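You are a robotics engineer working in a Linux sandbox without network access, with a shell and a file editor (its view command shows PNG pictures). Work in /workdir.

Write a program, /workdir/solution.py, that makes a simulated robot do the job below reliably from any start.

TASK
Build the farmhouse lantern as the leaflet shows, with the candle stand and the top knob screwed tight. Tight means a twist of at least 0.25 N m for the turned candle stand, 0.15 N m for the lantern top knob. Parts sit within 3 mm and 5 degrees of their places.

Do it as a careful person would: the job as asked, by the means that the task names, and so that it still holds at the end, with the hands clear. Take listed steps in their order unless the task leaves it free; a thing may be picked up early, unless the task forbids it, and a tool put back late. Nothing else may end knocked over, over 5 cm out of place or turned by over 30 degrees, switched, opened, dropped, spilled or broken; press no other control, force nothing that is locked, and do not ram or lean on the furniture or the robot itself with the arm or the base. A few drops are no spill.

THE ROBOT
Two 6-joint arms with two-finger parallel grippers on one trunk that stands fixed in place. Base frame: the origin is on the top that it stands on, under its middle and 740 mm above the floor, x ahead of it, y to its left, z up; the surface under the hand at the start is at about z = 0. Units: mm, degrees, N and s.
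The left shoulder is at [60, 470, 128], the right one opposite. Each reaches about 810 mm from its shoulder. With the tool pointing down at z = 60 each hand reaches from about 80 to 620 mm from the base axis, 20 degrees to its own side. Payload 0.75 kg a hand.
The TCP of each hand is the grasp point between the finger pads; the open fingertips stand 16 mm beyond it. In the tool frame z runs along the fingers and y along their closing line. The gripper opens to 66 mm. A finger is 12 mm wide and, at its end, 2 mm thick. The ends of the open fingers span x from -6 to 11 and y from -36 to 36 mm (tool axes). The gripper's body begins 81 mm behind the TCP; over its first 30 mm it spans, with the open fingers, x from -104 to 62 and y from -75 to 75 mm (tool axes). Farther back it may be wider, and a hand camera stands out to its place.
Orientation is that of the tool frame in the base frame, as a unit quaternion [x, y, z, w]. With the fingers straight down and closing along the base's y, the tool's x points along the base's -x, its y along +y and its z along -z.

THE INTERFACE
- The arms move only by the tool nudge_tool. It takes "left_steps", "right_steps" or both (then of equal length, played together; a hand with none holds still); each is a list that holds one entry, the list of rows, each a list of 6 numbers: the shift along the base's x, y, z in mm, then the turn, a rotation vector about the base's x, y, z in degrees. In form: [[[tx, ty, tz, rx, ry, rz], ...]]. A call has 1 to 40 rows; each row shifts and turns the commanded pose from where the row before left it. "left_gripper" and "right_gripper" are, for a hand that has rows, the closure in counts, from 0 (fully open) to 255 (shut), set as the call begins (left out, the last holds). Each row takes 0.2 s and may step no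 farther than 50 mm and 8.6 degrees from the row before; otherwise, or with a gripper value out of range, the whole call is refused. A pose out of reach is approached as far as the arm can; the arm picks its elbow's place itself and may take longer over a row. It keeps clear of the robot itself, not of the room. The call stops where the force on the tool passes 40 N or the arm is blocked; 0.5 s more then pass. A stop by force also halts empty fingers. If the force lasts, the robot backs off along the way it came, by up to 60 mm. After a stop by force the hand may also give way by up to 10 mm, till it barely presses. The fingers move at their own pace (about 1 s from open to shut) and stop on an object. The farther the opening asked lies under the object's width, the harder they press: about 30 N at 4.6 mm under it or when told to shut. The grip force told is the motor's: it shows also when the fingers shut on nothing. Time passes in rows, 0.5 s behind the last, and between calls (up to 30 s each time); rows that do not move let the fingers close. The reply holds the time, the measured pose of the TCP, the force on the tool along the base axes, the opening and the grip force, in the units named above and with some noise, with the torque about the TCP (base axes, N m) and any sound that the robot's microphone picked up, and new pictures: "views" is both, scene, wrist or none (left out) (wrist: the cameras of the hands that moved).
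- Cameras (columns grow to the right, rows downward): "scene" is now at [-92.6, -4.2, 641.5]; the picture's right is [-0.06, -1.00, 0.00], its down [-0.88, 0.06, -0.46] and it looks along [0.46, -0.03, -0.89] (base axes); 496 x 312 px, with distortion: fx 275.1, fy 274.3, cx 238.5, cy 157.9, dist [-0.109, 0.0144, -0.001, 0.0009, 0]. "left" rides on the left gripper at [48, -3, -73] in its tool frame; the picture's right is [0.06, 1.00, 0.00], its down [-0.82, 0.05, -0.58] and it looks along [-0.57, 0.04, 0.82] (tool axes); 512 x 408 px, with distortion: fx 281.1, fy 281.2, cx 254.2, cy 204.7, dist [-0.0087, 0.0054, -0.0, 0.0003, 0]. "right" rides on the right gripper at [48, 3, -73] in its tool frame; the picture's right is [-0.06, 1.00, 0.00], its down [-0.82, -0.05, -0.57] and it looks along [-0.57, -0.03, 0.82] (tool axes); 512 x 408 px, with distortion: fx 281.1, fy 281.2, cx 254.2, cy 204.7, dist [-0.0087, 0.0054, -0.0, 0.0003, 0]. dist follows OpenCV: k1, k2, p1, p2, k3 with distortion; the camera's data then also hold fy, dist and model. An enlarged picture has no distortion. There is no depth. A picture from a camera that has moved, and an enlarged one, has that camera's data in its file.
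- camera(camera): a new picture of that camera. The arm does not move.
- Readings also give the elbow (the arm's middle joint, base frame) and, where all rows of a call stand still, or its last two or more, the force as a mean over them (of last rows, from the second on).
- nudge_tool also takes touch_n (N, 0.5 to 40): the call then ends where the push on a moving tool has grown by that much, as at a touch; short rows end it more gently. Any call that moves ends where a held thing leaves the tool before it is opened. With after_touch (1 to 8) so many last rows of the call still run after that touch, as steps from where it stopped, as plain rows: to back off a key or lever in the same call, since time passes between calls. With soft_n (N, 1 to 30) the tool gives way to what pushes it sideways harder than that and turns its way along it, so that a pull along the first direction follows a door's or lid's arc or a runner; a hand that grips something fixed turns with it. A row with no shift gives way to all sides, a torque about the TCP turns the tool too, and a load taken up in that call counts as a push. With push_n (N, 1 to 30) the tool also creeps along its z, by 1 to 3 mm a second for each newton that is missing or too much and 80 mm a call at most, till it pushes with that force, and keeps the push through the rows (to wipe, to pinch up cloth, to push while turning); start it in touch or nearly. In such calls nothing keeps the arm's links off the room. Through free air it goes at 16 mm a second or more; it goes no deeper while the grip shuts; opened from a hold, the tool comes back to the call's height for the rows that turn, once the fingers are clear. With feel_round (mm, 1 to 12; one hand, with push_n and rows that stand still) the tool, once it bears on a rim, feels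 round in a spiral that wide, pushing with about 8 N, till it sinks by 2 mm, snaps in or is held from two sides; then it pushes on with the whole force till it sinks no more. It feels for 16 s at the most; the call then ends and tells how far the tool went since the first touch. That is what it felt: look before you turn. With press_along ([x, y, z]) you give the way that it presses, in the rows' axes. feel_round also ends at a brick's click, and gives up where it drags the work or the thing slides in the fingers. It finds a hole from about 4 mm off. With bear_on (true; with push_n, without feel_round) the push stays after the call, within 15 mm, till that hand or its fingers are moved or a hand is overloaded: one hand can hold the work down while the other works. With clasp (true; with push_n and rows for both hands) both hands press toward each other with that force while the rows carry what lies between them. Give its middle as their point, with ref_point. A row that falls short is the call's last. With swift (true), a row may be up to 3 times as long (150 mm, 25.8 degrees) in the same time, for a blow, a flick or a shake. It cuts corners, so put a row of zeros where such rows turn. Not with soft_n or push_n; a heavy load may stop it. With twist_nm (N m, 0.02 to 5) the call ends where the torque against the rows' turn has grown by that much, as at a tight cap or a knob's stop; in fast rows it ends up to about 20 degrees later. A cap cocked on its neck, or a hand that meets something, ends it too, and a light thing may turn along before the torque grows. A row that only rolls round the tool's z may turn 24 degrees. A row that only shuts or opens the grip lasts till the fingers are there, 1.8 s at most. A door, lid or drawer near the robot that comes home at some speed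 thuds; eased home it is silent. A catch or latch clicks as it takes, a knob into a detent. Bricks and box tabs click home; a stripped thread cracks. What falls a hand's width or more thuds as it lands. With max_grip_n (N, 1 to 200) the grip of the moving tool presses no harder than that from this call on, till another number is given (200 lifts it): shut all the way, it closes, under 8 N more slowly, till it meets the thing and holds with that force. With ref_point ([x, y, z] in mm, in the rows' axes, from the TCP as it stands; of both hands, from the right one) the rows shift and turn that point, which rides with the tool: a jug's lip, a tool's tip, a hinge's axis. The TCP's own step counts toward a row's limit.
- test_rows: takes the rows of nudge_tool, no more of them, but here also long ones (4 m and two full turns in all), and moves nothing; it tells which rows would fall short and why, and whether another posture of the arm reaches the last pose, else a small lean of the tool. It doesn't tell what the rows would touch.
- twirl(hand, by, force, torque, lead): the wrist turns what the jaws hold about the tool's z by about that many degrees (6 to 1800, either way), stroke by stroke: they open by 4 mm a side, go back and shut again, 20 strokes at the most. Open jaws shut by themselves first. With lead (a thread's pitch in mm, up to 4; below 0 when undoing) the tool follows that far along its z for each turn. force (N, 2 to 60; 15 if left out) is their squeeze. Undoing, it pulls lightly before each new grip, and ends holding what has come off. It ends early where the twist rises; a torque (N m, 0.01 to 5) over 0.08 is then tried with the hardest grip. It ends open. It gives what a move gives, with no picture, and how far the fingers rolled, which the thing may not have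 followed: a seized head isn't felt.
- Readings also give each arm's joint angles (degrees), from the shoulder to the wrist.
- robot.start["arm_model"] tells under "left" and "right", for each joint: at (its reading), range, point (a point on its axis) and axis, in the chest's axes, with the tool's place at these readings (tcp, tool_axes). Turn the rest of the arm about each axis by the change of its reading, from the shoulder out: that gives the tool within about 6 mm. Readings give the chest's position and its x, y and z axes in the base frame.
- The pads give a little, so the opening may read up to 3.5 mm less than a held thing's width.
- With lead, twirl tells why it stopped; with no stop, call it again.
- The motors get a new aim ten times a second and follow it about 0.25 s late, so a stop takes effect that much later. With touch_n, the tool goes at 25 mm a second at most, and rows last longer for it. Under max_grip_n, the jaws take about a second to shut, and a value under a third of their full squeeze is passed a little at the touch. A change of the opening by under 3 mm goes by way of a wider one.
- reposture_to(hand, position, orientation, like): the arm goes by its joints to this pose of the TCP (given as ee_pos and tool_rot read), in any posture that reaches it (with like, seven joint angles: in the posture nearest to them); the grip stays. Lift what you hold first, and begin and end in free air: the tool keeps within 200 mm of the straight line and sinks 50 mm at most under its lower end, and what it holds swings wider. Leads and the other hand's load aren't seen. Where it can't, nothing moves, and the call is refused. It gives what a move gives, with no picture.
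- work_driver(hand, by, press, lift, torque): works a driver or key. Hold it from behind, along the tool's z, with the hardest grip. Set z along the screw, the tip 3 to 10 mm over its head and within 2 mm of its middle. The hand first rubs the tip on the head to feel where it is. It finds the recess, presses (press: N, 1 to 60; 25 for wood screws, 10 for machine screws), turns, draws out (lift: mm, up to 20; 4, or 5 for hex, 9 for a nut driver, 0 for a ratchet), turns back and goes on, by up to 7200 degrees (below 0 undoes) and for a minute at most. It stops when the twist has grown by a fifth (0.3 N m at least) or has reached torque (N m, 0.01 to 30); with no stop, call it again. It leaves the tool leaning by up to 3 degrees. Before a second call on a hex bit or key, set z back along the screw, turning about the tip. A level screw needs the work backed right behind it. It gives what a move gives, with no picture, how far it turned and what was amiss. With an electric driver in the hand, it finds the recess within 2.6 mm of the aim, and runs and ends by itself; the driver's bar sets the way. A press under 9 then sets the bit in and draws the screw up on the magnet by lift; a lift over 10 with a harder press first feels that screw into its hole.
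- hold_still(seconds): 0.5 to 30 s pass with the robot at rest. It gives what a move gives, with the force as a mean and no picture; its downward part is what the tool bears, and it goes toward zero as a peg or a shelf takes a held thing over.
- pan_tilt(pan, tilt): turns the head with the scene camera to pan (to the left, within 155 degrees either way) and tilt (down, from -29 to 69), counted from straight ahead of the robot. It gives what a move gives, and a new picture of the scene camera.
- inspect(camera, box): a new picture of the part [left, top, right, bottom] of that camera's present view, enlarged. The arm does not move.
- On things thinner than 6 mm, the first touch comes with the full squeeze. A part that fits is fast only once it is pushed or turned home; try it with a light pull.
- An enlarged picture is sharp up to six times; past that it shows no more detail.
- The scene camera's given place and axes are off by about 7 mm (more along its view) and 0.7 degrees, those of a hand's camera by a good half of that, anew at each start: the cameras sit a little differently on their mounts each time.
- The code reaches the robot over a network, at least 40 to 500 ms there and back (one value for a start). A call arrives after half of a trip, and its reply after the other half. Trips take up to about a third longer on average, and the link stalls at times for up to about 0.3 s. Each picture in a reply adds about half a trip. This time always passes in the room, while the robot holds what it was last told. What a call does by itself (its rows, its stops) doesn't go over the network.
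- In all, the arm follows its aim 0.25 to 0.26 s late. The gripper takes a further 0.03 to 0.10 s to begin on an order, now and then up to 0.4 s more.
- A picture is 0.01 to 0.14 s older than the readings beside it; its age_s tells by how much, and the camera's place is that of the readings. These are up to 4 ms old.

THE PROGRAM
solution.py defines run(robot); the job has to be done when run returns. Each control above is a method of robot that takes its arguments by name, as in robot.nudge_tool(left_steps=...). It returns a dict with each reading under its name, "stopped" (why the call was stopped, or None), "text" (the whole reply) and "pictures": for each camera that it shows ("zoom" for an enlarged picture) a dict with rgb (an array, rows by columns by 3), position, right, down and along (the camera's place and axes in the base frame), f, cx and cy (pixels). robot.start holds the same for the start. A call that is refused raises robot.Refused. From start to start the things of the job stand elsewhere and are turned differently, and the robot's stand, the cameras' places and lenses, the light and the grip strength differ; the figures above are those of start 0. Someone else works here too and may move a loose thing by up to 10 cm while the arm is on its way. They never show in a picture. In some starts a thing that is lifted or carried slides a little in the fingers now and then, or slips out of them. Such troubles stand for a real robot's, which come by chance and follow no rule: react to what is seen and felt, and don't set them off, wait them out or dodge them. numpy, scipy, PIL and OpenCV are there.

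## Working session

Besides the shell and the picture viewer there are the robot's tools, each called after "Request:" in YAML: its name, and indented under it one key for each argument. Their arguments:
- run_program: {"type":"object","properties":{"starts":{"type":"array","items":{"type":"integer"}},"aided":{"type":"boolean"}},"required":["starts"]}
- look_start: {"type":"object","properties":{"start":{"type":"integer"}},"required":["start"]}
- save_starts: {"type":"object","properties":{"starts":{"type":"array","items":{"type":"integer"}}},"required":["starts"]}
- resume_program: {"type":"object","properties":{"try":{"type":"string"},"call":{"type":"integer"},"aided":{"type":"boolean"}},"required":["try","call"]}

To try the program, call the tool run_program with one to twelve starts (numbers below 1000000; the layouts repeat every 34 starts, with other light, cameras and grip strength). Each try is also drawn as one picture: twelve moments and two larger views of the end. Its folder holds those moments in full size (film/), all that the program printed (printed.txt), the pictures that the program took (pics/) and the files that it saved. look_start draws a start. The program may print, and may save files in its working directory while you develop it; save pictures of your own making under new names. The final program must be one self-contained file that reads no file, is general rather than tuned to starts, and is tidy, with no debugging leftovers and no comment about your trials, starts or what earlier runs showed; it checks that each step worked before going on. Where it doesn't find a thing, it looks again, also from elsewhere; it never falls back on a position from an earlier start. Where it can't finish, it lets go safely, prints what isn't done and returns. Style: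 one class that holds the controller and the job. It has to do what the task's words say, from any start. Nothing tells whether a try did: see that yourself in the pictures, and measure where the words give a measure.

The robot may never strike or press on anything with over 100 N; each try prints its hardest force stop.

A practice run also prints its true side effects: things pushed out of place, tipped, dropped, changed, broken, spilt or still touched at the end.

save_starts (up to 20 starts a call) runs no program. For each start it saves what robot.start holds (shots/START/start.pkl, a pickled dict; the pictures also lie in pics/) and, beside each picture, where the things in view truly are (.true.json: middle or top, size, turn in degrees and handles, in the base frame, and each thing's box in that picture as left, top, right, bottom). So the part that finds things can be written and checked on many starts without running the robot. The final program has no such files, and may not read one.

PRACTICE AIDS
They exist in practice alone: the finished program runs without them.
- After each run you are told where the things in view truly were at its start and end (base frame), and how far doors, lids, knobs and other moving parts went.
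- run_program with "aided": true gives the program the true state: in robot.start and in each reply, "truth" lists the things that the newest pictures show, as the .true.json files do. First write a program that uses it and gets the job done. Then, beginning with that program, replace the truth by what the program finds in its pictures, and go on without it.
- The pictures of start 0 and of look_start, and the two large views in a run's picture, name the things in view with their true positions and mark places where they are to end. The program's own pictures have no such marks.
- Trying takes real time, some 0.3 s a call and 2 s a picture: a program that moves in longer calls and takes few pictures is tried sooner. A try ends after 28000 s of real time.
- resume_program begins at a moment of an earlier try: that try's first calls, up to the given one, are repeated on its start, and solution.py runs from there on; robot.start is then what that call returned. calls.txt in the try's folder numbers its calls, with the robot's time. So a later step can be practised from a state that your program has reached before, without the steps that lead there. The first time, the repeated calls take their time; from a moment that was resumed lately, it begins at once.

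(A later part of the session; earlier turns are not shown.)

```bash
cd /workdir; for s in 41 42 44; do echo == $s; grep -E 'SCR|FALSE|LANDED|RIGHTED|scrutinise|MISHAP|END' runs/029_start$s/trace.txt | cut -c1-260; done
```

```text
== 41
  66   216s scrutinise rib -> True [7 calls 20.2s] [370.1 460.9  12. ] lean 90 head -1 (w22.0 l90 a0.93 k0.49) (w22.0 l90 a0.93 k0.49) (w21.1 l90 a0.93 k0.49) (w18.9 l90 a0.95 k0.50)| [370.0, 466.0, 13.0] y-90.0 t90 [378.0, 419.0, 13.0] y-90.0 t90 [370.0, 372.
  66   216s SCR rib [-4.8 -1.4 -0.   0.  -0.  -0.1]
  74   266s scrutinise stand -> True [8 calls 8.3s] [ 438.2 -327.7   31. ] lean 0 head -27 (w20.6 l0 a0.87 k0.41) (w17.7 l0 a0.88 k0.42) (w16.2 l1 a0.84 k0.40) (w10.7 l3 a0.68 k0.33)| [446.0, -327.0, 31.0] y-46.0 t0
  74   266s SCR stand [ 6.4  1.8  0.   0.   0.  -5.1]
  81   298s scrutinise roof -> True [7 calls 3.9s] [232.9 -59.7   9. ] lean 0 head 41 (w19.6 l0 a0.97 k0.52) (w18.8 l0 a0.97 k0.52) (w13.0 l2 a0.84 k0.48) (w10.5 l4 a0.75 k0.43)| [238.0, -58.0, 9.0] y-112.0 t0
  81   298s SCR roof [ 3.4 -0.7  0.  -0.   0.   2.3]
  88   328s scrutinise block -> True [7 calls 11.2s] [ 344.6 -156.    13.5] lean 0 head 12 (w24.9 l0 a0.96 k0.50) (w24.9 l0 a0.96 k0.50) (w24.9 l0 a0.96 k0.50) (w17.1 l1 a0.89 k0.45)| [350.0, -155.0, 38.0] y-90.0 t0
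  88   328s SCR block [ 4.5  1.3  0.  -0.   0.   0.4]
  95   364s scrutinise votive -> True [7 calls 4.8s] [ 565.6 -281.2   28.5] lean 0 head -31 (w15.6 l0 a0.96 k0.39) (w13.0 l1 a0.96 k0.38) (w13.0 l1 a0.95 k0.38) (w12.5 l1 a0.92 k0.39)| [571.0, -281.0, 29.0] y-41.0 t0
  95   364s SCR votive [ 8.9  4.1 -0.   0.   0.  -2. ]
 102   395s scrutinise dish -> True [7 calls 4.9s] [ 451.3 -171.2   12. ] lean 0 head 23 (w17.1 l0 a0.84 k0.32) (w16.4 l0 a0.84 k0.32) (w8.4 l16 a0.59 k0.27) (w8.0 l15 a0.57 k0.26)| [458.0, -170.0, 12.0] y0.0 t0
 102   395s SCR dish [ 4.2  2.2 -0.  -0.   0.   7.1]
 108   416s scrutinise chimney -> True [6 calls 4.1s] [ 171.  -290.9   31. ] lean 0 head 49 (w17.1 l0 a0.89 k0.30) (w4.4 l6 a0.53 k0.15) (w4.1 l6 a0.47 k0.16) (w4.0 l7 a0.50 k0.15)| [175.0, -291.0, 31.0] y-120.0 t0
 108   416s SCR chimney [ 7.7 -0.7  0.  -0.   0.  -0.4]
 116   450s scrutinise ring -> True [8 calls 3.1s] [189.2 141.4   6.6] lean 0 head -59 (w4.4 l0 a0.67 k0.20) (w4.3 l3 a0.74 k0.21) (w4.2 l5 a0.70 k0.22) (w4.2 l0 a0.67 k0.20)| [195.0, 142.0, 7.0] y-38.0 t0
 116   450s SCR ring [-1.2 -0.9 -0.   0.  -0.  -0. ]
 124   484s scrutinise knob -> False [8 calls 6.3s] [426.1 591.7  25.2] lean 61 head 82 (w0.0 l61 a0.33 k-0.00) (w-0.0 l8 a0.27 k-0.00) (w-0.0 l8 a0.28 k-0.00) (w-0.1 l63 a0.34 k-0.00)| [521.0, 583.0, 20.0] y87.0 t0
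 124   484s SCR knob [ -7.3 -20.4  15.3 -43.5  49.   73.2]
 131   521s scrutinise bead -> True [7 calls 4.1s] [400.4 -22.   10. ] lean 0 head -23 (w10.5 l0 a0.89 k0.38) (w8.7 l0 a0.89 k0.38) (w7.1 l90 a0.92 k0.28) (w6.7 l14 a0.87 k0.30)| [405.0, -22.0, 10.0] y-73.0 t0
 131   521s SCR bead [ 4.1  2.8  0.   0.   0.  -0.5]
 151   574s scrutinise chimney -> False [7 calls 3.3s] [362.1 -70.7  24.2] lean 61 head -1 (w2.0 l61 a0.45 k0.09) (w1.5 l90 a0.40 k0.06) (w1.4 l42 a0.42 k0.06) (w1.4 l82 a0.40 k0.06)| [175.0, -291.0, 31.0] y-120.0 t0
 151   574s FALSE chimney 0.1318519875407219 False
 158   604s scrutinise dish -> False [7 calls 5.2s] [380.5 -58.5  13.7] lean 115 head 179 (w0.9 l115 a0.42 k0.04) (w0.6 l99 a0.37 k0.03) (w0.3 l0 a0.26 k0.02) (w0.3 l0 a0.26 k0.02)| [458.0, -170.0, 12.0] y0.0 t0
 158   604s FALSE dish 0.05808434262871742 False
 165   629s scrutinise ring -> False [7 calls 3.3s] [269.2 542.6  28.1] lean 58 head -88 (w0.8 l58 a0.41 k0.00) (w0.6 l62 a0.36 k0.01) (w0.5 l99 a0.27 k0.00) (w0.4 l60 a0.31 k0.00)| [195.0, 142.0, 7.0] y-38.0 t0
 165   629s FALSE ring 0.0005812681180732632 False
 171   660s scrutinise knob -> True [6 calls 4.1s] [521.  581.   20.3] lean 0 head 162 (w13.9 l0 a0.91 k0.42) (w13.7 l0 a0.97 k0.47) (w8.6 l8 a0.78 k0.41) (w8.4 l8 a0.80 k0.39)| [521.0, 583.0, 20.0] y87.0 t0
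 171   660s FALSE knob 0.3271918579918314 True
 176   686s scrutinise bead -> False [5 calls 1.6s] [  11.1 -304.4   12.3] lean 90 head -169 (w0.2 l90 a0.42 k0.02) (w0.2 l88 a0.34 k0.03) (w0.1 l90 a0.39 k0.01) (w0.1 l90 a0.39 k0.01)| [405.0, -22.0, 10.0] y-73.0 t0
 176   686s FALSE bead 0.3160811028029477 False
 183   724s scrutinise votive -> False [7 calls 4.5s] [522.9 583.3  17.1] lean 28 head -148 (w4.2 l28 a0.56 k0.16) (w3.7 l27 a0.53 k0.15) (w3.4 l17 a0.52 k0.14) (w3.3 l14 a0.52 k0.14)| [571.0, -281.0, 29.0] y-41.0 t0
 183   724s FALSE votive 0.05862739724831762 False
 217   820s scrutinise rib -> True [7 calls 18.9s] [359.1 226.5   8. ] lean 90 head 27 (w19.0 l90 a0.87 k0.47) (w16.7 l90 a0.88 k0.47) (w16.7 l90 a0.88 k0.47) (w16.6 l90 a0.88 k0.47)| [370.0, 466.0, 13.0] y-90.0 t90 [378.0, 419.0, 13.0] y-90.0 t90 [370.0, 372.
 223   862s scrutinise knob -> True [6 calls 5.2s] [519.7 581.   20.3] lean 0 head -1 (w15.3 l0 a0.95 k0.45) (w13.0 l0 a0.96 k0.46) (w9.0 l7 a0.81 k0.43) (w8.8 l8 a0.80 k0.42)| [521.0, 583.0, 20.0] y87.0 t0
 223   862s LANDED rib [370.0, 466.0, 13.0] y-90.0 t90 [378.0, 419.0, 13.0] y-90.0 t90 [370.0, 372.0, 13.0] y-90.0 t90 [363.0, 224.0, 9.0] y118.0 t90
 259   956s scrutinise votive -> False [6 calls 4.5s] [412.2 -82.8  16.7] lean 90 head -95 (w1.5 l90 a0.44 k0.07) (w1.1 l96 a0.45 k0.04) (w1.1 l90 a0.43 k0.05) (w1.0 l83 a0.46 k0.05)| [547.0, -158.0, 34.0] y-18.0 t31
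 277  1022s scrutinise votive -> False [6 calls 4.9s] [ 306.9 -346.8   20.7] lean 90 head -1 (w0.8 l90 a0.34 k0.02) (w0.5 l90 a0.28 k0.01) (w0.3 l91 a0.30 k0.02) (w0.3 l90 a0.26 k0.02)| [547.0, -158.0, 34.0] y-18.0 t31
 285  1055s scrutinise votive -> False [6 calls 5.4s] [ 529.  -245.7   29.1] lean 112 head 180 (w2.1 l112 a0.54 k0.03) (w2.1 l90 a0.58 k0.05) (w1.8 l106 a0.57 k0.04) (w1.8 l90 a0.51 k0.05)| [547.0, -158.0, 34.0] y-18.0 t31
 285  1055s LANDED votive [547.0, -158.0, 34.0] y-18.0 t31
 322  1135s scrutinise knob -> True [8 calls 4.9s] [520.2 578.6  20.3] lean 0 head 51 (w15.7 l0 a0.96 k0.41) (w13.8 l1 a0.97 k0.44) (w8.9 l2 a0.73 k0.37) (w8.6 l4 a0.79 k0.34)| [522.0, 580.0, 20.0] y80.0 t0
 322  1135s LANDED knob [522.0, 580.0, 20.0] y80.0 t0
 343  1198s RIGHTED knob [160.   30.   20.3] [167.0, 31.0, 20.0] y-108.0 t0
 378  1280s scrutinise rib -> False [8 calls 22.3s] [283.4 255.4  27.8] lean 112 head 6 (w5.0 l112 a0.44 k0.25) (w4.2 l116 a0.40 k0.26) (w3.9 l108 a0.36 k0.25) (w3.6 l85 a0.36 k0.27)| [370.0, 466.0, 13.0] y-90.0 t90 [378.0, 419.0, 13.0] y-90.0 t90 [302.0, 245.
 388  1350s scrutinise rib -> False [7 calls 13.5s] [317.4 252.1  -5.9] lean 67 head -5 (w2.9 l67 a0.41 k0.21) (w2.8 l90 a0.34 k0.19) (w2.7 l67 a0.40 k0.19) (w2.5 l90 a0.31 k0.18)| [370.0, 466.0, 13.0] y-90.0 t90 [378.0, 419.0, 13.0] y-90.0 t90 [302.0, 245.0, 
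 398  1402s scrutinise rib -> False [6 calls 22.0s] [441.8 254.3  11.9] lean 97 head 180 (w3.9 l97 a0.44 k0.16) (w3.8 l65 a0.48 k0.18) (w3.7 l69 a0.43 k0.22) (w2.7 l114 a0.39 k0.18)| [370.0, 466.0, 13.0] y-90.0 t90 [378.0, 419.0, 13.0] y-90.0 t90 [302.0, 245.0
 407  1464s scrutinise rib -> False [7 calls 21.6s] [341.5 260.   19.3] lean 106 head 1 (w3.6 l106 a0.38 k0.21) (w3.6 l107 a0.42 k0.19) (w3.4 l69 a0.37 k0.23) (w3.3 l90 a0.38 k0.19)| [370.0, 466.0, 13.0] y-90.0 t90 [378.0, 419.0, 13.0] y-90.0 t90 [302.0, 245.0
 414  1514s LANDED rib [370.0, 466.0, 13.0] y-90.0 t90 [378.0, 419.0, 13.0] y-90.0 t90 [302.0, 245.0, 16.0] y-176.0 t110 [363.0, 224.0, 9.0] y117.0 t90
 414  1514s END real 2200s cpu 440s rss 334 MB
== 42
  89   215s scrutinise bead -> False [7 calls 3.9s] [   1.8 -177.8   38.5] lean 71 head -173 (w0.2 l71 a0.35 k0.00) (w0.1 l81 a0.28 k0.00) (w-0.0 l90 a0.25 k-0.00) (w-0.1 l90 a0.19 k-0.00)| [125.0, 15.0, 10.0] y-99.0 t0
  98   253s scrutinise bead -> False [6 calls 4.1s] [296.   15.   12.3] lean 90 head -177 (w1.2 l90 a0.51 k0.04) (w1.1 l64 a0.44 k0.12) (w1.0 l90 a0.51 k0.03) (w0.9 l90 a0.49 k0.04)| [125.0, 15.0, 10.0] y-99.0 t0
 109   302s scrutinise bead -> True [9 calls 3.8s] [ 437.5 -251.1   21.1] lean 84 head -179 (w3.1 l84 a0.62 k0.20) (w1.6 l90 a0.56 k0.05) (w1.4 l97 a0.61 k0.10) (w1.2 l90 a0.51 k0.10)| [125.0, 15.0, 10.0] y-99.0 t0
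 109   302s LANDED bead [125.0, 15.0, 10.0] y-99.0 t0
 116   319s pick right bead [-8.2  0.  16.2] MISHAP the fingers did not get hold of the bead 
 139   362s scrutinise bead -> False [7 calls 3.5s] [   6.5 -183.    28. ] lean 43 head -179 (w0.0 l43 a0.22 k0.01) (w-0.0 l49 a0.27 k-0.01) (w-0.0 l25 a0.24 k0.00) (w-0.1 l60 a0.18 k-0.01)| [125.0, 15.0, 10.0] y-99.0 t0
 148   395s scrutinise bead -> True [7 calls 2.9s] [474.  -25.1  14.8] lean 82 head -66 (w3.5 l82 a0.77 k0.10) (w3.2 l81 a0.77 k0.09) (w2.9 l62 a0.89 k0.03) (w2.6 l90 a0.70 k0.05)| [125.0, 15.0, 10.0] y-99.0 t0
 184   479s scrutinise rib -> True [8 calls 23.2s] [325.4 229.8  13.9] lean 73 head -6 (w9.8 l73 a0.63 k0.41) (w8.7 l63 a0.61 k0.35) (w8.2 l75 a0.59 k0.35) (w7.9 l83 a0.55 k0.36)| [313.0, 390.0, 13.0] y-87.0 t90 [324.0, 344.0, 13.0] y-87.0 t90 [318.0, 297.0, 1
 184   479s LANDED rib [313.0, 390.0, 13.0] y-87.0 t90 [324.0, 344.0, 13.0] y-87.0 t90 [318.0, 297.0, 13.0] y-88.0 t90 [327.0, 236.0, 13.0] y173.0 t73
 218   570s scrutinise chimney -> False [7 calls 4.2s] [ 392.  -105.3   15.9] lean 70 head 80 (w1.9 l70 a0.38 k0.10) (w1.9 l90 a0.42 k0.08) (w1.7 l67 a0.40 k0.08) (w1.3 l91 a0.37 k0.06)| [651.0, -469.0, 25.0] y131.0 t90
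 226   600s scrutinise chimney -> False [6 calls 3.1s] [285.7 -30.6  20.6] lean 95 head -179 (w0.9 l95 a0.39 k0.04) (w0.7 l46 a0.29 k0.05) (w0.7 l52 a0.28 k0.05) (w0.7 l46 a0.26 k0.05)| [651.0, -469.0, 25.0] y131.0 t90
 236   639s scrutinise chimney -> False [7 calls 3.4s] [ 749.4 -468.7   43.5] lean 44 head -2 (w1.3 l44 a0.29 k0.08) (w1.2 l61 a0.29 k0.08) (w1.1 l118 a0.29 k0.07) (w0.6 l43 a0.29 k0.04)| [649.0, -466.0, 24.0] y134.0 t90
 245   668s scrutinise chimney -> False [6 calls 3.6s] [215.6 548.2  24. ] lean 90 head -180 (w0.7 l90 a0.35 k0.04) (w0.5 l63 a0.31 k0.03) (w0.4 l98 a0.32 k0.03) (w0.4 l90 a0.29 k0.03)| [649.0, -466.0, 24.0] y134.0 t90
 253   698s scrutinise chimney -> False [6 calls 4.9s] [194.8 215.5  21. ] lean 65 head -78 (w2.0 l65 a0.38 k0.10) (w1.4 l90 a0.33 k0.07) (w1.2 l90 a0.39 k0.05) (w1.1 l82 a0.28 k0.08)| [649.0, -466.0, 24.0] y134.0 t90
 259   727s scrutinise chimney -> False [3 calls 2.0s] [203.  473.   40.3] lean 79 head 84 (w0.8 l79 a0.46 k0.09) (w0.6 l30 a0.51 k0.06) (w0.6 l81 a0.42 k0.08) (w0.6 l77 a0.53 k0.07)| [649.0, -466.0, 24.0] y134.0 t90
 268   760s scrutinise chimney -> False [6 calls 4.3s] [ 331.8 -540.7   11.6] lean 49 head -3 (w1.3 l49 a0.35 k0.07) (w1.3 l64 a0.31 k0.08) (w1.2 l90 a0.35 k0.05) (w0.9 l98 a0.30 k0.06)| [649.0, -466.0, 24.0] y134.0 t90
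 279   814s scrutinise chimney -> False [9 calls 5.5s] [313.7 133.8  10.8] lean 64 head -62 (w0.9 l64 a0.37 k0.05) (w0.7 l51 a0.33 k0.04) (w0.7 l90 a0.35 k0.03) (w0.6 l90 a0.37 k0.03)| [649.0, -466.0, 24.0] y134.0 t90
 279   814s LANDED chimney [649.0, -466.0, 24.0] y134.0 t90
 311   875s scrutinise stand -> True [6 calls 6.0s] [ 277.3 -248.2   31. ] lean 0 head 179 (w19.1 l0 a0.85 k0.39) (w11.3 l4 a0.70 k0.34) (w10.9 l4 a0.69 k0.33) (w10.7 l4 a0.66 k0.34)| [283.0, -244.0, 31.0] y92.0 t0
 311   875s LANDED stand [283.0, -244.0, 31.0] y92.0 t0
 327   919s RIGHTED stand [250. -60.  27.] [255.0, -55.0, 27.0] y94.0 t0
 353   953s scrutinise knob -> True [0 calls 0.0s] [  -6.2 -595.4   15.5] lean 88 head 1 (w19.1 l0 a0.85 k0.39) (w11.3 l4 a0.70 k0.34) (w10.9 l4 a0.69 k0.33) (w10.7 l4 a0.66 k0.34)| [721.0, 679.0, -725.0] y-8.0 t90
 353   953s LANDED knob [721.0, 679.0, -725.0] y-8.0 t90
 386  1038s scrutinise rib -> False [7 calls 23.4s] [324.3 201.5   9.7] lean 73 head 2 (w5.9 l73 a0.43 k0.35) (w5.2 l103 a0.39 k0.32) (w4.8 l105 a0.38 k0.32) (w4.4 l106 a0.36 k0.30)| [313.0, 390.0, 13.0] y-87.0 t90 [324.0, 344.0, 13.0] y-87.0 t90 [332.0, 209.0
 395  1106s scrutinise rib -> False [7 calls 16.8s] [269.7 182.2  16.7] lean 64 head 176 (w3.9 l64 a0.39 k0.19) (w3.3 l76 a0.36 k0.23) (w2.9 l115 a0.41 k0.11) (w2.8 l90 a0.33 k0.18)| [313.0, 390.0, 13.0] y-87.0 t90 [324.0, 344.0, 13.0] y-87.0 t90 [332.0, 209.0
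 406  1170s scrutinise rib -> False [6 calls 23.1s] [332.5 449.7  10.2] lean 74 head -172 (w2.8 l74 a0.38 k0.10) (w2.6 l76 a0.49 k0.06) (w2.5 l77 a0.48 k0.06) (w2.5 l90 a0.33 k0.11)| [313.0, 390.0, 13.0] y-87.0 t90 [324.0, 344.0, 13.0] y-87.0 t90 [332.0, 209.0
 415  1227s scrutinise rib -> False [7 calls 12.1s] [301.1 189.7  13.7] lean 106 head -172 (w4.1 l106 a0.41 k0.27) (w3.0 l77 a0.36 k0.25) (w3.0 l76 a0.34 k0.26) (w2.7 l96 a0.32 k0.25)| [313.0, 390.0, 13.0] y-87.0 t90 [324.0, 344.0, 13.0] y-87.0 t90 [332.0, 209
 425  1272s scrutinise rib -> False [7 calls 15.8s] [359.3 192.3   2.6] lean 114 head -175 (w4.5 l114 a0.41 k0.30) (w4.5 l66 a0.44 k0.29) (w3.9 l78 a0.40 k0.27) (w3.9 l104 a0.41 k0.20)| [313.0, 390.0, 13.0] y-87.0 t90 [324.0, 344.0, 13.0] y-87.0 t90 [332.0, 20
 430  1307s LANDED rib [313.0, 390.0, 13.0] y-87.0 t90 [324.0, 344.0, 13.0] y-87.0 t90 [332.0, 209.0, 20.0] y175.0 t110 [327.0, 235.0, 13.0] y174.0 t73
 430  1307s END real 2033s cpu 424s rss 298 MB
== 44
  89   222s scrutinise rib -> True [8 calls 21.9s] [381.5 313.1  12. ] lean 90 head -8 (w20.3 l90 a0.85 k0.50) (w19.5 l90 a0.85 k0.50) (w17.6 l89 a0.88 k0.50) (w17.5 l89 a0.87 k0.50)| [370.0, 466.0, 13.0] y-90.0 t90 [378.0, 419.0, 13.0] y-90.0 t90 [370.0, 372.
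  89   222s LANDED rib [370.0, 466.0, 13.0] y-90.0 t90 [378.0, 419.0, 13.0] y-90.0 t90 [370.0, 372.0, 13.0] y-90.0 t90 [378.0, 332.0, 13.0] y-97.0 t90
 136   344s scrutinise rib -> True [8 calls 21.8s] [382.1 311.2  12. ] lean 90 head -9 (w19.5 l90 a0.87 k0.47) (w19.4 l90 a0.87 k0.48) (w18.7 l90 a0.87 k0.47) (w16.8 l90 a0.89 k0.48)| [370.0, 466.0, 13.0] y-90.0 t90 [378.0, 419.0, 13.0] y-90.0 t90 [370.0, 372.
 143   389s scrutinise block -> True [7 calls 10.5s] [ 311.6 -166.6   13.5] lean 0 head 6 (w22.4 l0 a0.92 k0.48) (w22.4 l0 a0.92 k0.48) (w22.4 l0 a0.92 k0.48) (w22.3 l0 a0.92 k0.48)| [310.0, -153.0, 38.0] y-33.0 t0
 143   389s LANDED block [310.0, -153.0, 38.0] y-33.0 t0
 163   445s RIGHTED block [190.  -30.    9.5] [190.0, -13.0, 34.0] y-44.0 t0
 200   508s scrutinise ring -> True [9 calls 3.4s] [ 185.6 -185.1    6.6] lean 0 head 92 (w4.0 l0 a0.64 k0.19) (w3.8 l0 a0.64 k0.19) (w3.4 l10 a0.65 k0.19) (w3.3 l7 a0.65 k0.19)| [184.0, -169.0, 7.0] y-32.0 t180
 200   508s LANDED ring [184.0, -169.0, 7.0] y-32.0 t180
 217   553s RIGHTED ring [130.   90.    6.6] [130.0, 106.0, 7.0] y37.0 t180
 250   619s scrutinise rib -> True [7 calls 18.2s] [358.7 217.5   8. ] lean 90 head 16 (w20.4 l90 a0.94 k0.46) (w18.0 l90 a0.94 k0.47) (w13.1 l91 a0.74 k0.44) (w7.8 l90 a0.51 k0.32)| [370.0, 466.0, 13.0] y-90.0 t90 [378.0, 419.0, 13.0] y-90.0 t90 [357.0, 228.0
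 250   619s LANDED rib [370.0, 466.0, 13.0] y-90.0 t90 [378.0, 419.0, 13.0] y-90.0 t90 [357.0, 228.0, 9.0] y106.0 t90 [379.0, 330.0, 13.0] y-99.0 t90
 283   701s scrutinise knob -> True [7 calls 4.4s] [192.4 258.   18.9] lean 115 head 153 (w14.0 l115 a0.98 k0.45) (w5.5 l8 a0.66 k0.31) (w5.1 l88 a0.69 k0.22) (w4.6 l11 a0.63 k0.27)| [193.0, 271.0, 18.0] y-139.0 t114
 283   701s LANDED knob [193.0, 271.0, 18.0] y-139.0 t114
 333   829s scrutinise votive -> True [7 calls 5.1s] [ 94.9 -21.1  28.5] lean 0 head 50 (w14.7 l0 a0.94 k0.39) (w12.7 l0 a0.97 k0.40) (w12.6 l0 a0.97 k0.40) (w12.5 l1 a0.95 k0.40)| [94.0, -4.0, 29.0] y-19.0 t0
 339   851s scrutinise chimney -> False [6 calls 3.4s] [ 692.8 -158.7   16.6] lean 59 head -0 (w1.4 l59 a0.37 k0.07) (w1.1 l31 a0.31 k0.06) (w1.0 l48 a0.29 k0.06) (w0.7 l29 a0.30 k0.05)| [145.0, -76.0, 25.0] y179.0 t90
 347   878s scrutinise knob -> True [8 calls 5.7s] [189.9 259.2  11.6] lean 7 head 101 (w5.7 l7 a0.66 k0.31) (w5.5 l7 a0.64 k0.31) (w5.4 l7 a0.65 k0.31) (w5.2 l88 a0.71 k0.21)| [194.0, 271.0, 18.0] y-140.0 t115
 357   920s scrutinise chimney -> False [7 calls 4.0s] [346.5 690.6  24. ] lean 90 head 180 (w1.1 l90 a0.38 k0.05) (w1.0 l94 a0.34 k0.05) (w1.0 l90 a0.36 k0.04) (w0.8 l98 a0.33 k0.04)| [145.0, -76.0, 25.0] y179.0 t90
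 368   964s scrutinise chimney -> False [7 calls 4.3s] [711.9 683.6  24. ] lean 90 head 179 (w0.9 l90 a0.32 k0.05) (w0.8 l96 a0.26 k0.06) (w0.2 l63 a0.21 k0.02) (w0.2 l26 a0.26 k0.01)| [145.0, -76.0, 25.0] y179.0 t90
 378  1005s scrutinise chimney -> False [8 calls 2.8s] [ 219.4 -143.7   32.6] lean 44 head 179 (w0.8 l44 a0.32 k0.05) (w0.6 l41 a0.34 k0.03) (w0.3 l0 a0.33 k0.02) (w0.3 l41 a0.24 k0.03)| [145.0, -76.0, 25.0] y179.0 t90
 388  1046s scrutinise chimney -> False [7 calls 5.4s] [501.6 544.8  24. ] lean 90 head -96 (w1.6 l90 a0.37 k0.07) (w1.3 l90 a0.35 k0.06) (w1.1 l43 a0.36 k0.06) (w0.9 l90 a0.34 k0.04)| [145.0, -76.0, 25.0] y179.0 t90
 397  1080s scrutinise chimney -> False [6 calls 4.3s] [ 190.8 -288.7   26.6] lean 99 head 179 (w1.1 l99 a0.31 k0.07) (w1.1 l79 a0.32 k0.06) (w0.6 l90 a0.24 k0.04) (w0.5 l90 a0.24 k0.04)| [145.0, -76.0, 25.0] y179.0 t90
 406  1126s scrutinise chimney -> False [7 calls 4.4s] [ 619.4 -339.1   30.6] lean 65 head 0 (w1.1 l65 a0.35 k0.06) (w0.9 l45 a0.34 k0.05) (w0.5 l94 a0.28 k0.03) (w0.5 l90 a0.26 k0.03)| [145.0, -76.0, 25.0] y179.0 t90
 406  1126s LANDED chimney [145.0, -76.0, 25.0] y179.0 t90
 442  1198s scrutinise bead -> True [7 calls 2.8s] [ 616.6 -169.3   10. ] lean 0 head -20 (w10.4 l0 a0.86 k0.37) (w7.2 l12 a0.85 k0.31) (w7.1 l14 a0.88 k0.30) (w7.1 l13 a0.83 k0.31)| [615.0, -158.0, 10.0] y103.0 t0
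 442  1198s LANDED bead [615.0, -158.0, 10.0] y103.0 t0
 462  1244s RIGHTED bead [400. -60.  10.] [399.0, -45.0, 10.0] y118.0 t0
 495  1314s scrutinise votive -> True [7 calls 5.3s] [ 61.6 -66.7  16.7] lean 90 head -80 (w11.1 l90 a0.84 k0.36) (w11.1 l90 a0.83 k0.36) (w10.5 l90 a0.87 k0.38) (w10.1 l90 a0.86 k0.36)| [60.0, -50.0, 17.0] y-170.0 t90
 495  1314s LANDED votive [60.0, -50.0, 17.0] y-170.0 t90
 514  1375s RIGHTED votive [ 310.  -210.    32.5] [311.0, -195.0, 33.0] y-14.0 t0
 546  1439s scrutinise stand -> False [6 calls 4.1s] [ 530.8 -247.2   27.5] lean 86 head 131 (w1.8 l86 a0.44 k0.04) (w1.5 l51 a0.40 k0.06) (w1.4 l86 a0.42 k0.05) (w1.3 l78 a0.42 k0.05)| [485.0, -202.0, 47.0] y9.0 t0
 555  1484s scrutinise stand -> False [7 calls 6.5s] [ 296.6 -165.8   19.4] lean 32 head 83 (w1.3 l32 a0.31 k0.08) (w0.7 l30 a0.30 k0.04) (w0.7 l45 a0.30 k0.04) (w0.4 l30 a0.26 k0.02)| [485.0, -202.0, 47.0] y9.0 t0
 567  1534s scrutinise stand -> False [8 calls 6.4s] [ 494.1 -252.1   18.7] lean 63 head 0 (w1.7 l63 a0.45 k0.05) (w1.2 l25 a0.38 k0.03) (w1.0 l26 a0.43 k0.03) (w0.6 l28 a0.38 k0.01)| [485.0, -202.0, 47.0] y9.0 t0
 578  1586s scrutinise stand -> False [6 calls 7.5s] [241.2 295.7  31.5] lean 86 head -179 (w1.3 l86 a0.31 k0.09) (w0.8 l61 a0.25 k0.07) (w0.7 l114 a0.30 k0.05) (w0.7 l86 a0.23 k0.07)| [485.0, -202.0, 47.0] y9.0 t0
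 589  1642s scrutinise stand -> False [8 calls 5.8s] [ 402.  -143.3   31.5] lean 86 head 86 (w0.6 l86 a0.25 k0.02) (w0.6 l86 a0.27 k0.01) (w0.6 l93 a0.34 k0.01) (w0.6 l48 a0.28 k0.02)| [485.0, -202.0, 47.0] y9.0 t0
 593  1664s LANDED stand [485.0, -202.0, 47.0] y9.0 t0
 593  1664s END real 2302s cpu 429s rss 295 MB
```

```bash
cd /workdir; grep -n "def promising" -A28 src/c_vis.py; grep -n "def attitudes" -A8 src/a_geom.py; grep -n "def agreement" -A22 src/c_vis.py; cat dev/lib.py
```

```text
296:def promising(views, body, poses, others, reach, count):
297-    """Those of the body's poses on its parent in which its outline lies best on the edges, give or take reach (mm)."""
298-    before, scores = body.local, np.zeros(len(poses))
299-    for index, pose in enumerate(poses):
300-        body.local = pose
301-        for outline in (Outline(view, body, others) for view in views):
302-            if len(outline.points) > 15:
303-                span = int(np.clip(reach * np.median(outline.scale), 2, 60))
304-                scores[index] += outline.scores((-span, -span), (span, span)).max() * np.sqrt(len(outline.points))
305-    body.local = before
306-    return [poses[index] for index in np.argsort(-scores)[:count]]
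307-
308-
309-def fit_anew(pairs, free, others=(), reach=0.0, tries=10, scatter=(2, 2, 2, 5, 5, 5)):
310-    """Fits from several guesses at the first node's pose, since like edges lie side by side, and keeps the best fit."""
311-    before, spreads, fits = [node.local for node in free], np.array(list(free.values())), []
312-    guesses = np.random.default_rng(0).normal(size=(tries // 2, 6)) * np.minimum(spreads[0], scatter)
313-    for guess in np.vstack([np.zeros(6), guesses, -guesses]):
314-        outlines = fit(pairs, free, others, reach, (1.6, 0.8, 0.4), [guess])
315-        drifts = [node.drift(local) for node, local in zip(free, before)]
316-        fits.append((match(outlines) * (1 - 0.01 * np.sum((drifts / spreads) ** 2)), drifts))
317-        for node, local in zip(free, before):
318-            node.local = local
319-    return fit(pairs, free, others, 0, (0.6, 0.35), max(fits, key=lambda item: item[0])[1])
320-
321-
322-def overhead(pictures, camera, f=640.0):
323-    """Joins pictures of the scene camera into one view that looks straight down from where it stands."""
324-    down = Node(camera.name, frame(camera.place, np.array([[0.0, -1, 0], [-1, 0, 0], [0, 0, -1]])))
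80:def attitudes(headings, leans, rolls=(0,)):
81-    """Axes for each way of combining the heading and the lean of the third with a roll about it."""
82-    heading, lean, roll = np.array(list(itertools.product(headings, leans, rolls)), float).T
83-    return rot_z(heading) @ rot_y(lean) @ rot_z(roll)
84-
85-
86-def axes_along(vector):
87-    """Axes whose third runs along the vector."""
88-    return np.roll(np.linalg.svd([vector])[2], -1, axis=0).T
286:def agreement(outlines):
287-    """The share of all the outlines' points that lie on edges."""
288-    return sum(o.support * len(o.points) for o in outlines) / max(sum(len(o.points) for o in outlines), 10)
289-
290-
291-def clarity(outlines):
292-    """How clearly the outlines show: about 0.3 for plain edges, and hardly above 0 where there is no such thing."""
293-    return agreement(outlines) * sum(o.strength * len(o.points) for o in outlines) / max(sum(len(o.points) for o in outlines), 60)
294-
295-
296-def promising(views, body, poses, others, reach, count):
297-    """Those of the body's poses on its parent in which its outline lies best on the edges, give or take reach (mm)."""
298-    before, scores = body.local, np.zeros(len(poses))
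299-    for index, pose in enumerate(poses):
300-        body.local = pose
301-        for outline in (Outline(view, body, others) for view in views):
302-            if len(outline.points) > 15:
303-                span = int(np.clip(reach * np.median(outline.scale), 2, 60))
304-                scores[index] += outline.scores((-span, -span), (span, span)).max() * np.sqrt(len(outline.points))
305-    body.local = before
306-    return [poses[index] for index in np.argsort(-scores)[:count]]
307-
308-
import os
os.environ["OMP_NUM_THREADS"]=os.environ["OPENBLAS_NUM_THREADS"]="1"
import glob,pickle,sys
exec(compile("".join(open(_f).read() for _f in sorted(glob.glob("/workdir/src/*.py"))),"/workdir/dev/all.py","exec"))
from mont import mont
np.set_printoptions(precision=2,suppress=True,linewidth=170)
def campose(p): 
    R=np.c_[p['right'],p['down'],p['along']]; u,s,v=np.linalg.svd(R); return frame(p['position'],u@v)
def load(run,start='*'):
    return pickle.load(open(glob.glob(f'/workdir/runs/{run:03d}_start{start}/log.pkl')[0],'rb'))
def tagged(log,tag):
    return [r for n,t,k,r in log if t==tag and r['pictures']][0]
def mkview(r,cam=None):
    p=list(r['pictures'].values())[0]; return View(p,cam or Node('cam',campose(p)))
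def draw(view,outs,k=1,gam=1):
    im=cv2.resize(view.rgb,None,fx=k,fy=k,interpolation=cv2.INTER_CUBIC)
    if gam!=1: im=(255*(im/255.)**gam).astype(np.uint8)
    for o in outs:
        if o.view is not view or not len(o.points): continue
        px=view.project(apply(o.body.pose,o.points))[0]
        w=o.misses(.5)[1] if o.found is not None else np.ones(len(px))
        for (u,v),ww in zip((px+.5)*k-.5,w): cv2.circle(im,(int(u*16),int(v*16)),14,(0,255,0) if ww>.3 else (255,0,0),-1,cv2.LINE_AA,4)
    return im
def shapefit(make,p0,sig,items,rounds=(1.5,1,.6,.4,.3,.3),verbose=True):
    "items: (view, body, free). Refits the shape's parameters along with the poses."
    p0=np.array(p0,float); p=p0.copy(); sig=np.broadcast_to(np.array(sig,float),p.shape); act=np.flatnonzero(sig>0)
    def edges_like(ref,shape,eye):
        def cp(a,b):
            for k in('ring','ring_angle','side','side_share','line','share'):
                if hasattr(a,k): setattr(b,k,getattr(a,k))
            for x,y in zip(getattr(a,'turned',[]),getattr(b,'turned',[])): cp(x,y)
        cp(ref,shape); return shape.edges(eye)[0]
    for w in rounds:
        sh=make(p); alts=[make(p+np.eye(len(p))[j]*.02) for j in act]; outs=[]
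        n=len(act)+6*len(items); A=np.zeros((n,n)); b=np.zeros(n)
        A[range(len(act)),range(len(act))]=1/sig[act]**2; b[:len(act)]=-(p-p0)[act]/sig[act]**2
        for i,(v,body,fr) in enumerate(items):
            body.shape=sh; o=fit([(v,body)],{body:fr},widths=(w,))[0]; o=Outline(v,body); o.search(2*w); outs.append(o)
            m,wt=o.misses(w); P,ways=o.gradients(); eye=apply(inverse(body.pose),v.camera.place); J=np.zeros((len(m),n))
            for j,a in enumerate(alts): J[:,j]=((edges_like(sh,a,eye)[o.index]-o.points)@body.pose[:3,:3].T*ways).sum(1)/.02
            s=len(act)+6*i; J[:,s:s+6]=np.c_[ways,np.radians(np.cross(P-body.place,ways))]
            wt=wt/(.15**2+(.5/o.scale)**2)*.3; A+=(J.T*wt)@J; b+=J.T@(wt*m); A[range(s,s+6),range(s,s+6)]+=1/np.array(fr,float)**2
        d=np.linalg.solve(A,b); p[act]+=d[:len(act)]
        for i,(v,body,fr) in enumerate(items): body.pose=stepped(body.pose,d[len(act)+6*i:][:6])
    sd=np.zeros(len(p)); sd[act]=np.sqrt(np.diag(np.linalg.inv(A)))[:len(act)]
    outs=[]
    for v,body,fr in items: body.shape=make(p); outs+=fit([(v,body)],{body:fr},widths=(.35,))
    if verbose: print(p,'\n sd',sd,'\n support',[round(o.support,2) for o in outs])
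    return p,outs
def undist(p):
    if 'dist' not in p: return p
    K=np.array([[p['f'],0,p['cx']],[0,p['fy'],p['cy']],[0,0,1]]); K2=K.copy(); K2[1,1]=p['f']
    q=dict(p); q['rgb']=cv2.undistort(p['rgb'],K,np.array(p['dist']),None,K2); return q
def toolpose(r,h): return frame(r[h+'_ee_pos'],Rotation.from_quat(r[h+'_tool_rot']).as_matrix())
def mount(r,h): return inverse(toolpose(r,h))@campose(r['pictures'][h])
class Lines:
    def __init__(s,sh): s.edges=sh.edges
    def hides(s,P,e): return np.zeros(len(P),bool)
def rundir(run): return glob.glob('/workdir/runs/%03d_start%s'%(int(str(run).split('_')[0]),(str(run).split('_')+['*'])[1]))[0]
class Log(dict):
    def __init__(s,run):
        s.dir=rundir(run); f=open(s.dir+'/log.pkl','rb')
        while 1:
            try: n,name,k,r=pickle.load(f)
            except EOFError: break
            s[n]=(name,k,r)
    def reply(s,n):
        r=dict(s[n][2]); r['pictures']={c:{**p,'rgb':cv2.imdecode(p['rgb'],1)} for c,p in r['pictures'].items()}; return r
    def pic(s,n): return list(s.reply(n)['pictures'].values())[0]
class _U(pickle.Unpickler):
    def persistent_load(s,p): return globals()[p[1]] if p[0]=='c' else SHAPES.get(p[1])
def restore(run,n,k='ck'):
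    b=LanternBuilder.__new__(LanternBuilder); b.__dict__=_U(open(rundir(run)+'/%s_%04d.pkl'%(k,n),'rb')).load()
    for a in b.arms: a.hand.shape=hand_shape(round(a.opening)); a.__dict__.setdefault('forearm',Node('forearm',frame([0,0,2000]),SHAPES['forearm'])); a.__dict__.setdefault('source',None)
    return b

class Fake:
    "gives the logged replies from call n on"
    def __init__(s,L,n): s.L,s.n=L,n-1
    def __getattr__(s,name):
        def f(**k):
            s.n+=1; assert s.L[s.n][0]==name,(s.n,name); return s.L.reply(s.n)
        return f
def truth(L,n,name): return [(o['centre'],o['yaw'],o['tilt']) for o in L[n][2].get('truth',[]) if name in o['name'] and 'tray' not in o['name']]
def state(run,n):
    b=LanternBuilder.__new__(LanternBuilder); b.__dict__=_U(open(rundir(run)+'/st/%04d.pkl'%n,'rb')).load()
    for a in b.arms: a.hand.shape=hand_shape(round(a.opening))
    return b
Fake.Refused=type('Refused',(Exception,),{})
def events(run,pat):
    "(call number at the end, words) of trace lines"
    import re
    return [(int(l.split()[0]),l.split()[2:]) for l in open(rundir(run)+'/trace.txt') if re.match(r'\s*\d+\s+\d+s ',l) and re.search(pat,l)]
```

```bash
cd /workdir; ls runs/029_start17/st | tr '\n' ' ' | cut -c1-1200; echo; grep -E 'scrutinise|search ' runs/029_start17/trace.txt | cut -c1-330 | head -30; sed -n '/^def spot/,$p' src/c_vis.py
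```

```text
0061.pkl 0063.pkl 0067.pkl 0070.pkl 0075.pkl 0080.pkl 0087.pkl 0090.pkl 0094.pkl 0102.pkl 0104.pkl 0108.pkl 0111.pkl 0114.pkl 0119.pkl 0128.pkl 0136.pkl 0139.pkl 0143.pkl 0148.pkl 0160.pkl 0174.pkl 0185.pkl 0197.pkl 0210.pkl 0221.pkl 0229.pkl 0232.pkl 0236.pkl 0239.pkl 0244.pkl 0249.pkl 0256.pkl 0259.pkl 0263.pkl 0269.pkl 0271.pkl 0273.pkl 0285.pkl 0293.pkl 0295.pkl 0299.pkl 0302.pkl 0305.pkl 0310.pkl 0318.pkl 0325.pkl 0328.pkl 0332.pkl 0339.pkl 0341.pkl 0346.pkl 0350.pkl 0353.pkl 0357.pkl 0362.pkl 0365.pkl 0369.pkl 0376.pkl 0387.pkl 0389.pkl 0393.pkl 0397.pkl 0402.pkl 0406.pkl 0412.pkl 0415.pkl 0417.pkl 0423.pkl 0428.pkl 0431.pkl 0435.pkl 0442.pkl 0456.pkl 0459.pkl 0466.pkl 0470.pkl 0482.pkl 0491.pkl 0501.pkl 0510.pkl 0524.pkl 0534.pkl 0539.pkl 0544.pkl 0548.pkl 0560.pkl 0567.pkl 0575.pkl 0585.pkl 0593.pkl 0606.pkl 0616.pkl 0618.pkl 0623.pkl 0627.pkl 0639.pkl 0648.pkl 0654.pkl 0665.pkl 0671.pkl 0680.pkl 0694.pkl 0698.pkl 0710.pkl 0718.pkl w0058.pkl w0097.pkl w0146.pkl w0224.pkl w0266.pkl w0291.pkl w0335.pkl w0372.pkl w0383.pkl w0438.pkl w0452.pkl w0531.pkl w0613.pkl w0693.pkl 

  14     7s search . rib -> (0.45,rib) [0 calls 1.1s] [335.  373.6  12. ] lean 90 | [301.0, 511.0, 13.0] y-80.0 t90 [317.0, 466.0, 13.0] y-80.0 t90 [317.0, 419.0, 13.0] y-80.0 t90 [333.0, 373.0, 13.0] y-80.0 t90
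  14     7s search . rib -> (0.44,rib) [0 calls 1.0s] [318.9 418.5  12. ] lean 90 | [301.0, 511.0, 13.0] y-80.0 t90 [317.0, 466.0, 13.0] y-80.0 t90 [317.0, 419.0, 13.0] y-80.0 t90 [333.0, 373.0, 13.0] y-80.0 t90
  14     7s search . rib -> (0.42,rib) [0 calls 0.8s] [318.7 466.2  12. ] lean 90 | [301.0, 511.0, 13.0] y-80.0 t90 [317.0, 466.0, 13.0] y-80.0 t90 [317.0, 419.0, 13.0] y-80.0 t90 [333.0, 373.0, 13.0] y-80.0 t90
  14     7s search . rib -> (0.40,rib) [0 calls 0.8s] [302.5 511.1  12. ] lean 90 | [301.0, 511.0, 13.0] y-80.0 t90 [317.0, 466.0, 13.0] y-80.0 t90 [317.0, 419.0, 13.0] y-80.0 t90 [333.0, 373.0, 13.0] y-80.0 t90
  14     7s search . stand -> (0.41,stand) [0 calls 1.8s] [ 320.6 -270.5   31. ] lean 0 | [322.0, -273.0, 31.0] y175.0 t0
  14     7s search . roof -> (0.47,roof) [0 calls 1.1s] [ 192.4 -300.7   13. ] lean 0 | [195.0, -302.0, 13.0] y-3.0 t0
  14     7s search . block -> (0.43,block) [0 calls 4.3s] [ 277.6 -149.9   13.5] lean 0 | [280.0, -152.0, 38.0] y-93.0 t0
  14     7s search . votive -> (0.35,votive) [0 calls 1.0s] [152.2 -59.6  28.5] lean 0 | [155.0, -62.0, 29.0] y-166.0 t0
  14     7s search . dish -> (0.27,dish) [0 calls 0.9s] [ 384.4 -169.7   12. ] lean 0 | [387.0, -173.0, 12.0] y-3.0 t0
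  14     7s search . chimney -> (0.35,chimney) [0 calls 0.9s] [ 524.6 -239.6   31. ] lean 0 | [528.0, -244.0, 31.0] y-63.0 t0
  14     7s search . ring -> (0.23,ring) [0 calls 0.7s] [ 196.6 -390.4    6.6] lean 0 | [198.0, -391.0, 7.0] y76.0 t0
  14     7s search . knob -> (0.34,knob) [0 calls 1.1s] [158.1 170.5  20.3] lean 0 | [162.0, 166.0, 20.0] y61.0 t0
  14     7s search . bead -> (0.22,bead) [0 calls 1.1s] [168.9  95.2  10. ] lean 0 | [172.0, 91.0, 10.0] y-56.0 t0
 285   672s search . chimney -> (0.31,chimney) [0 calls 12.8s] [ 568.2 -282.1   31. ] lean 0 | [572.0, -287.0, 31.0] y-62.0 t0
 291   709s scrutinise chimney -> True [6 calls 4.6s] [ 565.5 -287.1   31. ] lean 0 head -122 (w20.8 l0 a0.95 k0.34) (w4.1 l8 a0.46 k0.17) (w4.1 l9 a0.49 k0.15) (w4.1 l6 a0.50 k0.15)| [572.0, -287.0, 31.0] y-62.0 t0
 482  1144s search . rib -> (0.17,rib) [0 calls 8.2s] [296.8 488.1  12. ] lean 90 | [299.0, 515.0, 13.0] y-79.0 t90 [298.0, 487.0, 15.0] y-113.0 t73 [351.0, 42.0, 106.0] y-124.0 t1 [400.0, 117.0, 106.0] y56.0 t1
 489  1182s scrutinise rib -> False [7 calls 10.3s] [300.8 491.4   7.7] lean 74 head 25 (w6.2 l74 a0.41 k0.37) (w5.9 l64 a0.41 k0.30) (w5.8 l80 a0.48 k0.31) (w5.2 l81 a0.36 k0.36)| [299.0, 515.0, 13.0] y-79.0 t90 [298.0, 487.0, 15.0] y-113.0 t73 [351.0, 42.0, 106.0] y-124.0 t1 [400.0, 117.0, 106.0] y56.0 t1
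 491  1199s search . rib -> (0.25,rib) [0 calls 11.8s] [269.6 476.1  12. ] lean 90 | [299.0, 515.0, 13.0] y-79.0 t90 [298.0, 487.0, 15.0] y-113.0 t73 [351.0, 42.0, 106.0] y-124.0 t1 [400.0, 117.0, 106.0] y56.0 t1
 497  1227s scrutinise rib -> False [6 calls 14.9s] [273.2 476.8  17.7] lean 72 head -150 (w3.8 l72 a0.38 k0.25) (w3.5 l73 a0.35 k0.25) (w3.3 l66 a0.35 k0.24) (w2.9 l66 a0.30 k0.25)| [299.0, 515.0, 13.0] y-79.0 t90 [298.0, 487.0, 15.0] y-113.0 t73 [351.0, 42.0, 106.0] y-124.0 t1 [400.0, 117.0, 106.0] y56.0 t1
 499  1248s search . rib -> (0.03,rib) [0 calls 0.2s] [331.9 177.6   8. ] lean 90 | [299.0, 515.0, 13.0] y-79.0 t90 [298.0, 487.0, 15.0] y-113.0 t73 [351.0, 42.0, 106.0] y-124.0 t1 [400.0, 117.0, 106.0] y56.0 t1
 501  1253s search . rib -> (0.14,rib) [0 calls 6.2s] [370.3 323.7  12. ] lean 90 | [299.0, 515.0, 13.0] y-79.0 t90 [298.0, 487.0, 15.0] y-113.0 t73 [351.0, 42.0, 106.0] y-124.0 t1 [400.0, 117.0, 106.0] y56.0 t1
 508  1288s scrutinise rib -> False [7 calls 16.9s] [381.1 319.    7.4] lean 116 head -170 (w3.6 l116 a0.47 k0.08) (w3.3 l84 a0.41 k0.11) (w3.0 l115 a0.42 k0.08) (w2.6 l104 a0.39 k0.07)| [299.0, 515.0, 13.0] y-79.0 t90 [298.0, 487.0, 15.0] y-113.0 t73 [351.0, 42.0, 106.0] y-124.0 t1 [400.0, 117.0, 106.0] y56.0 t1
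 510  1312s search . rib -> (0.10,rib) [0 calls 3.9s] [286.2 318.8  12. ] lean 90 | [299.0, 515.0, 13.0] y-79.0 t90 [298.0, 487.0, 15.0] y-113.0 t73 [351.0, 42.0, 106.0] y-124.0 t1 [400.0, 117.0, 106.0] y56.0 t1
 516  1334s scrutinise rib -> False [6 calls 13.6s] [281.9 319.5  21.7] lean 65 head 15 (w4.0 l65 a0.44 k0.20) (w3.9 l75 a0.48 k0.13) (w3.6 l74 a0.41 k0.19) (w3.0 l106 a0.36 k0.17)| [299.0, 515.0, 13.0] y-79.0 t90 [298.0, 487.0, 15.0] y-113.0 t73 [351.0, 42.0, 106.0] y-124.0 t1 [400.0, 117.0, 106.0] y56.0 t1
 520  1359s search . rib -> (0.00,None) [0 calls 0.1s] 
 522  1363s search . rib -> (0.00,None) [0 calls 0.1s] 
 524  1368s search . rib -> (0.11,rib) [0 calls 3.1s] [319.8 310.4  12. ] lean 90 | [299.0, 515.0, 13.0] y-79.0 t90 [298.0, 487.0, 15.0] y-113.0 t73 [351.0, 42.0, 106.0] y-124.0 t1 [400.0, 117.0, 106.0] y56.0 t1
 531  1395s scrutinise rib -> False [7 calls 14.3s] [319.4 306.8  10.4] lean 114 head -178 (w3.5 l114 a0.37 k0.10) (w2.6 l66 a0.32 k0.13) (w2.6 l73 a0.31 k0.17) (w2.3 l114 a0.38 k0.16)| [299.0, 515.0, 13.0] y-79.0 t90 [298.0, 487.0, 15.0] y-113.0 t73 [351.0, 42.0, 106.0] y-124.0 t1 [400.0, 117.0, 106.0] y56.0 t1
 560  1439s search . rib -> (0.35,rib) [0 calls 0.5s] [297.9 523.7  12. ] lean 90 | [298.0, 517.0, 13.0] y-80.0 t90 [297.0, 487.0, 13.0] y-151.0 t73 [351.0, 42.0, 106.0] y-124.0 t1 [400.0, 117.0, 106.0] y56.0 t1
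 560  1439s search . rib -> (0.09,rib) [0 calls 6.4s] [297.9 501.1  12. ] lean 90 | [298.0, 517.0, 13.0] y-80.0 t90 [297.0, 487.0, 13.0] y-151.0 t73 [351.0, 42.0, 106.0] y-124.0 t1 [400.0, 117.0, 106.0] y56.0 t1
def spot(view, shape, poses, area, spacing, count=6):
    """The poses in the area (x from, to, y from, to) at which a shape's outline best matches the view.

    poses holds those that it may have at the origin. Returns up to count of them, well apart, best first."""
    middle, found = shape.middle, []
    for x, y, rest in itertools.product(np.arange(area[0] + spacing / 2, area[1] + spacing / 2, spacing),
                                        np.arange(area[2] + spacing / 2, area[3] + spacing / 2, spacing), poses):
        body = Node("guess", shifted(rest, [x, y, 0]), shape)
        anchor = apply(body.pose, middle)
        pixel = view.project(anchor)[0]
        if not view.inside(pixel, -20):
            continue
        outline = Outline(view, body)
        cell = view.project(anchor + box([-0.55 * spacing, 0.55 * spacing], [-0.55 * spacing, 0.55 * spacing], [0]))[0]
        low, high = (np.clip(np.round(corner - pixel), -150, 150).astype(int) for corner in (cell.min(0), cell.max(0)))
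        scores = outline.scores(low, high) * min(1.0, len(outline.points) / 30)
        shift = np.array(np.unravel_index(scores.argmax(), scores.shape)[::-1]) + low
        found.append((scores.max(), shifted(body.pose, view.on_plane(pixel + shift, anchor[2])[0] - anchor)))
    best = []
    for _, pose in sorted(found, key=lambda item: -item[0]):
        if all(np.linalg.norm(apply(pose, middle) - apply(other, middle)) > 12 for other in best):
            best.append(pose)
            if len(best) == count:
                break
    return best
```

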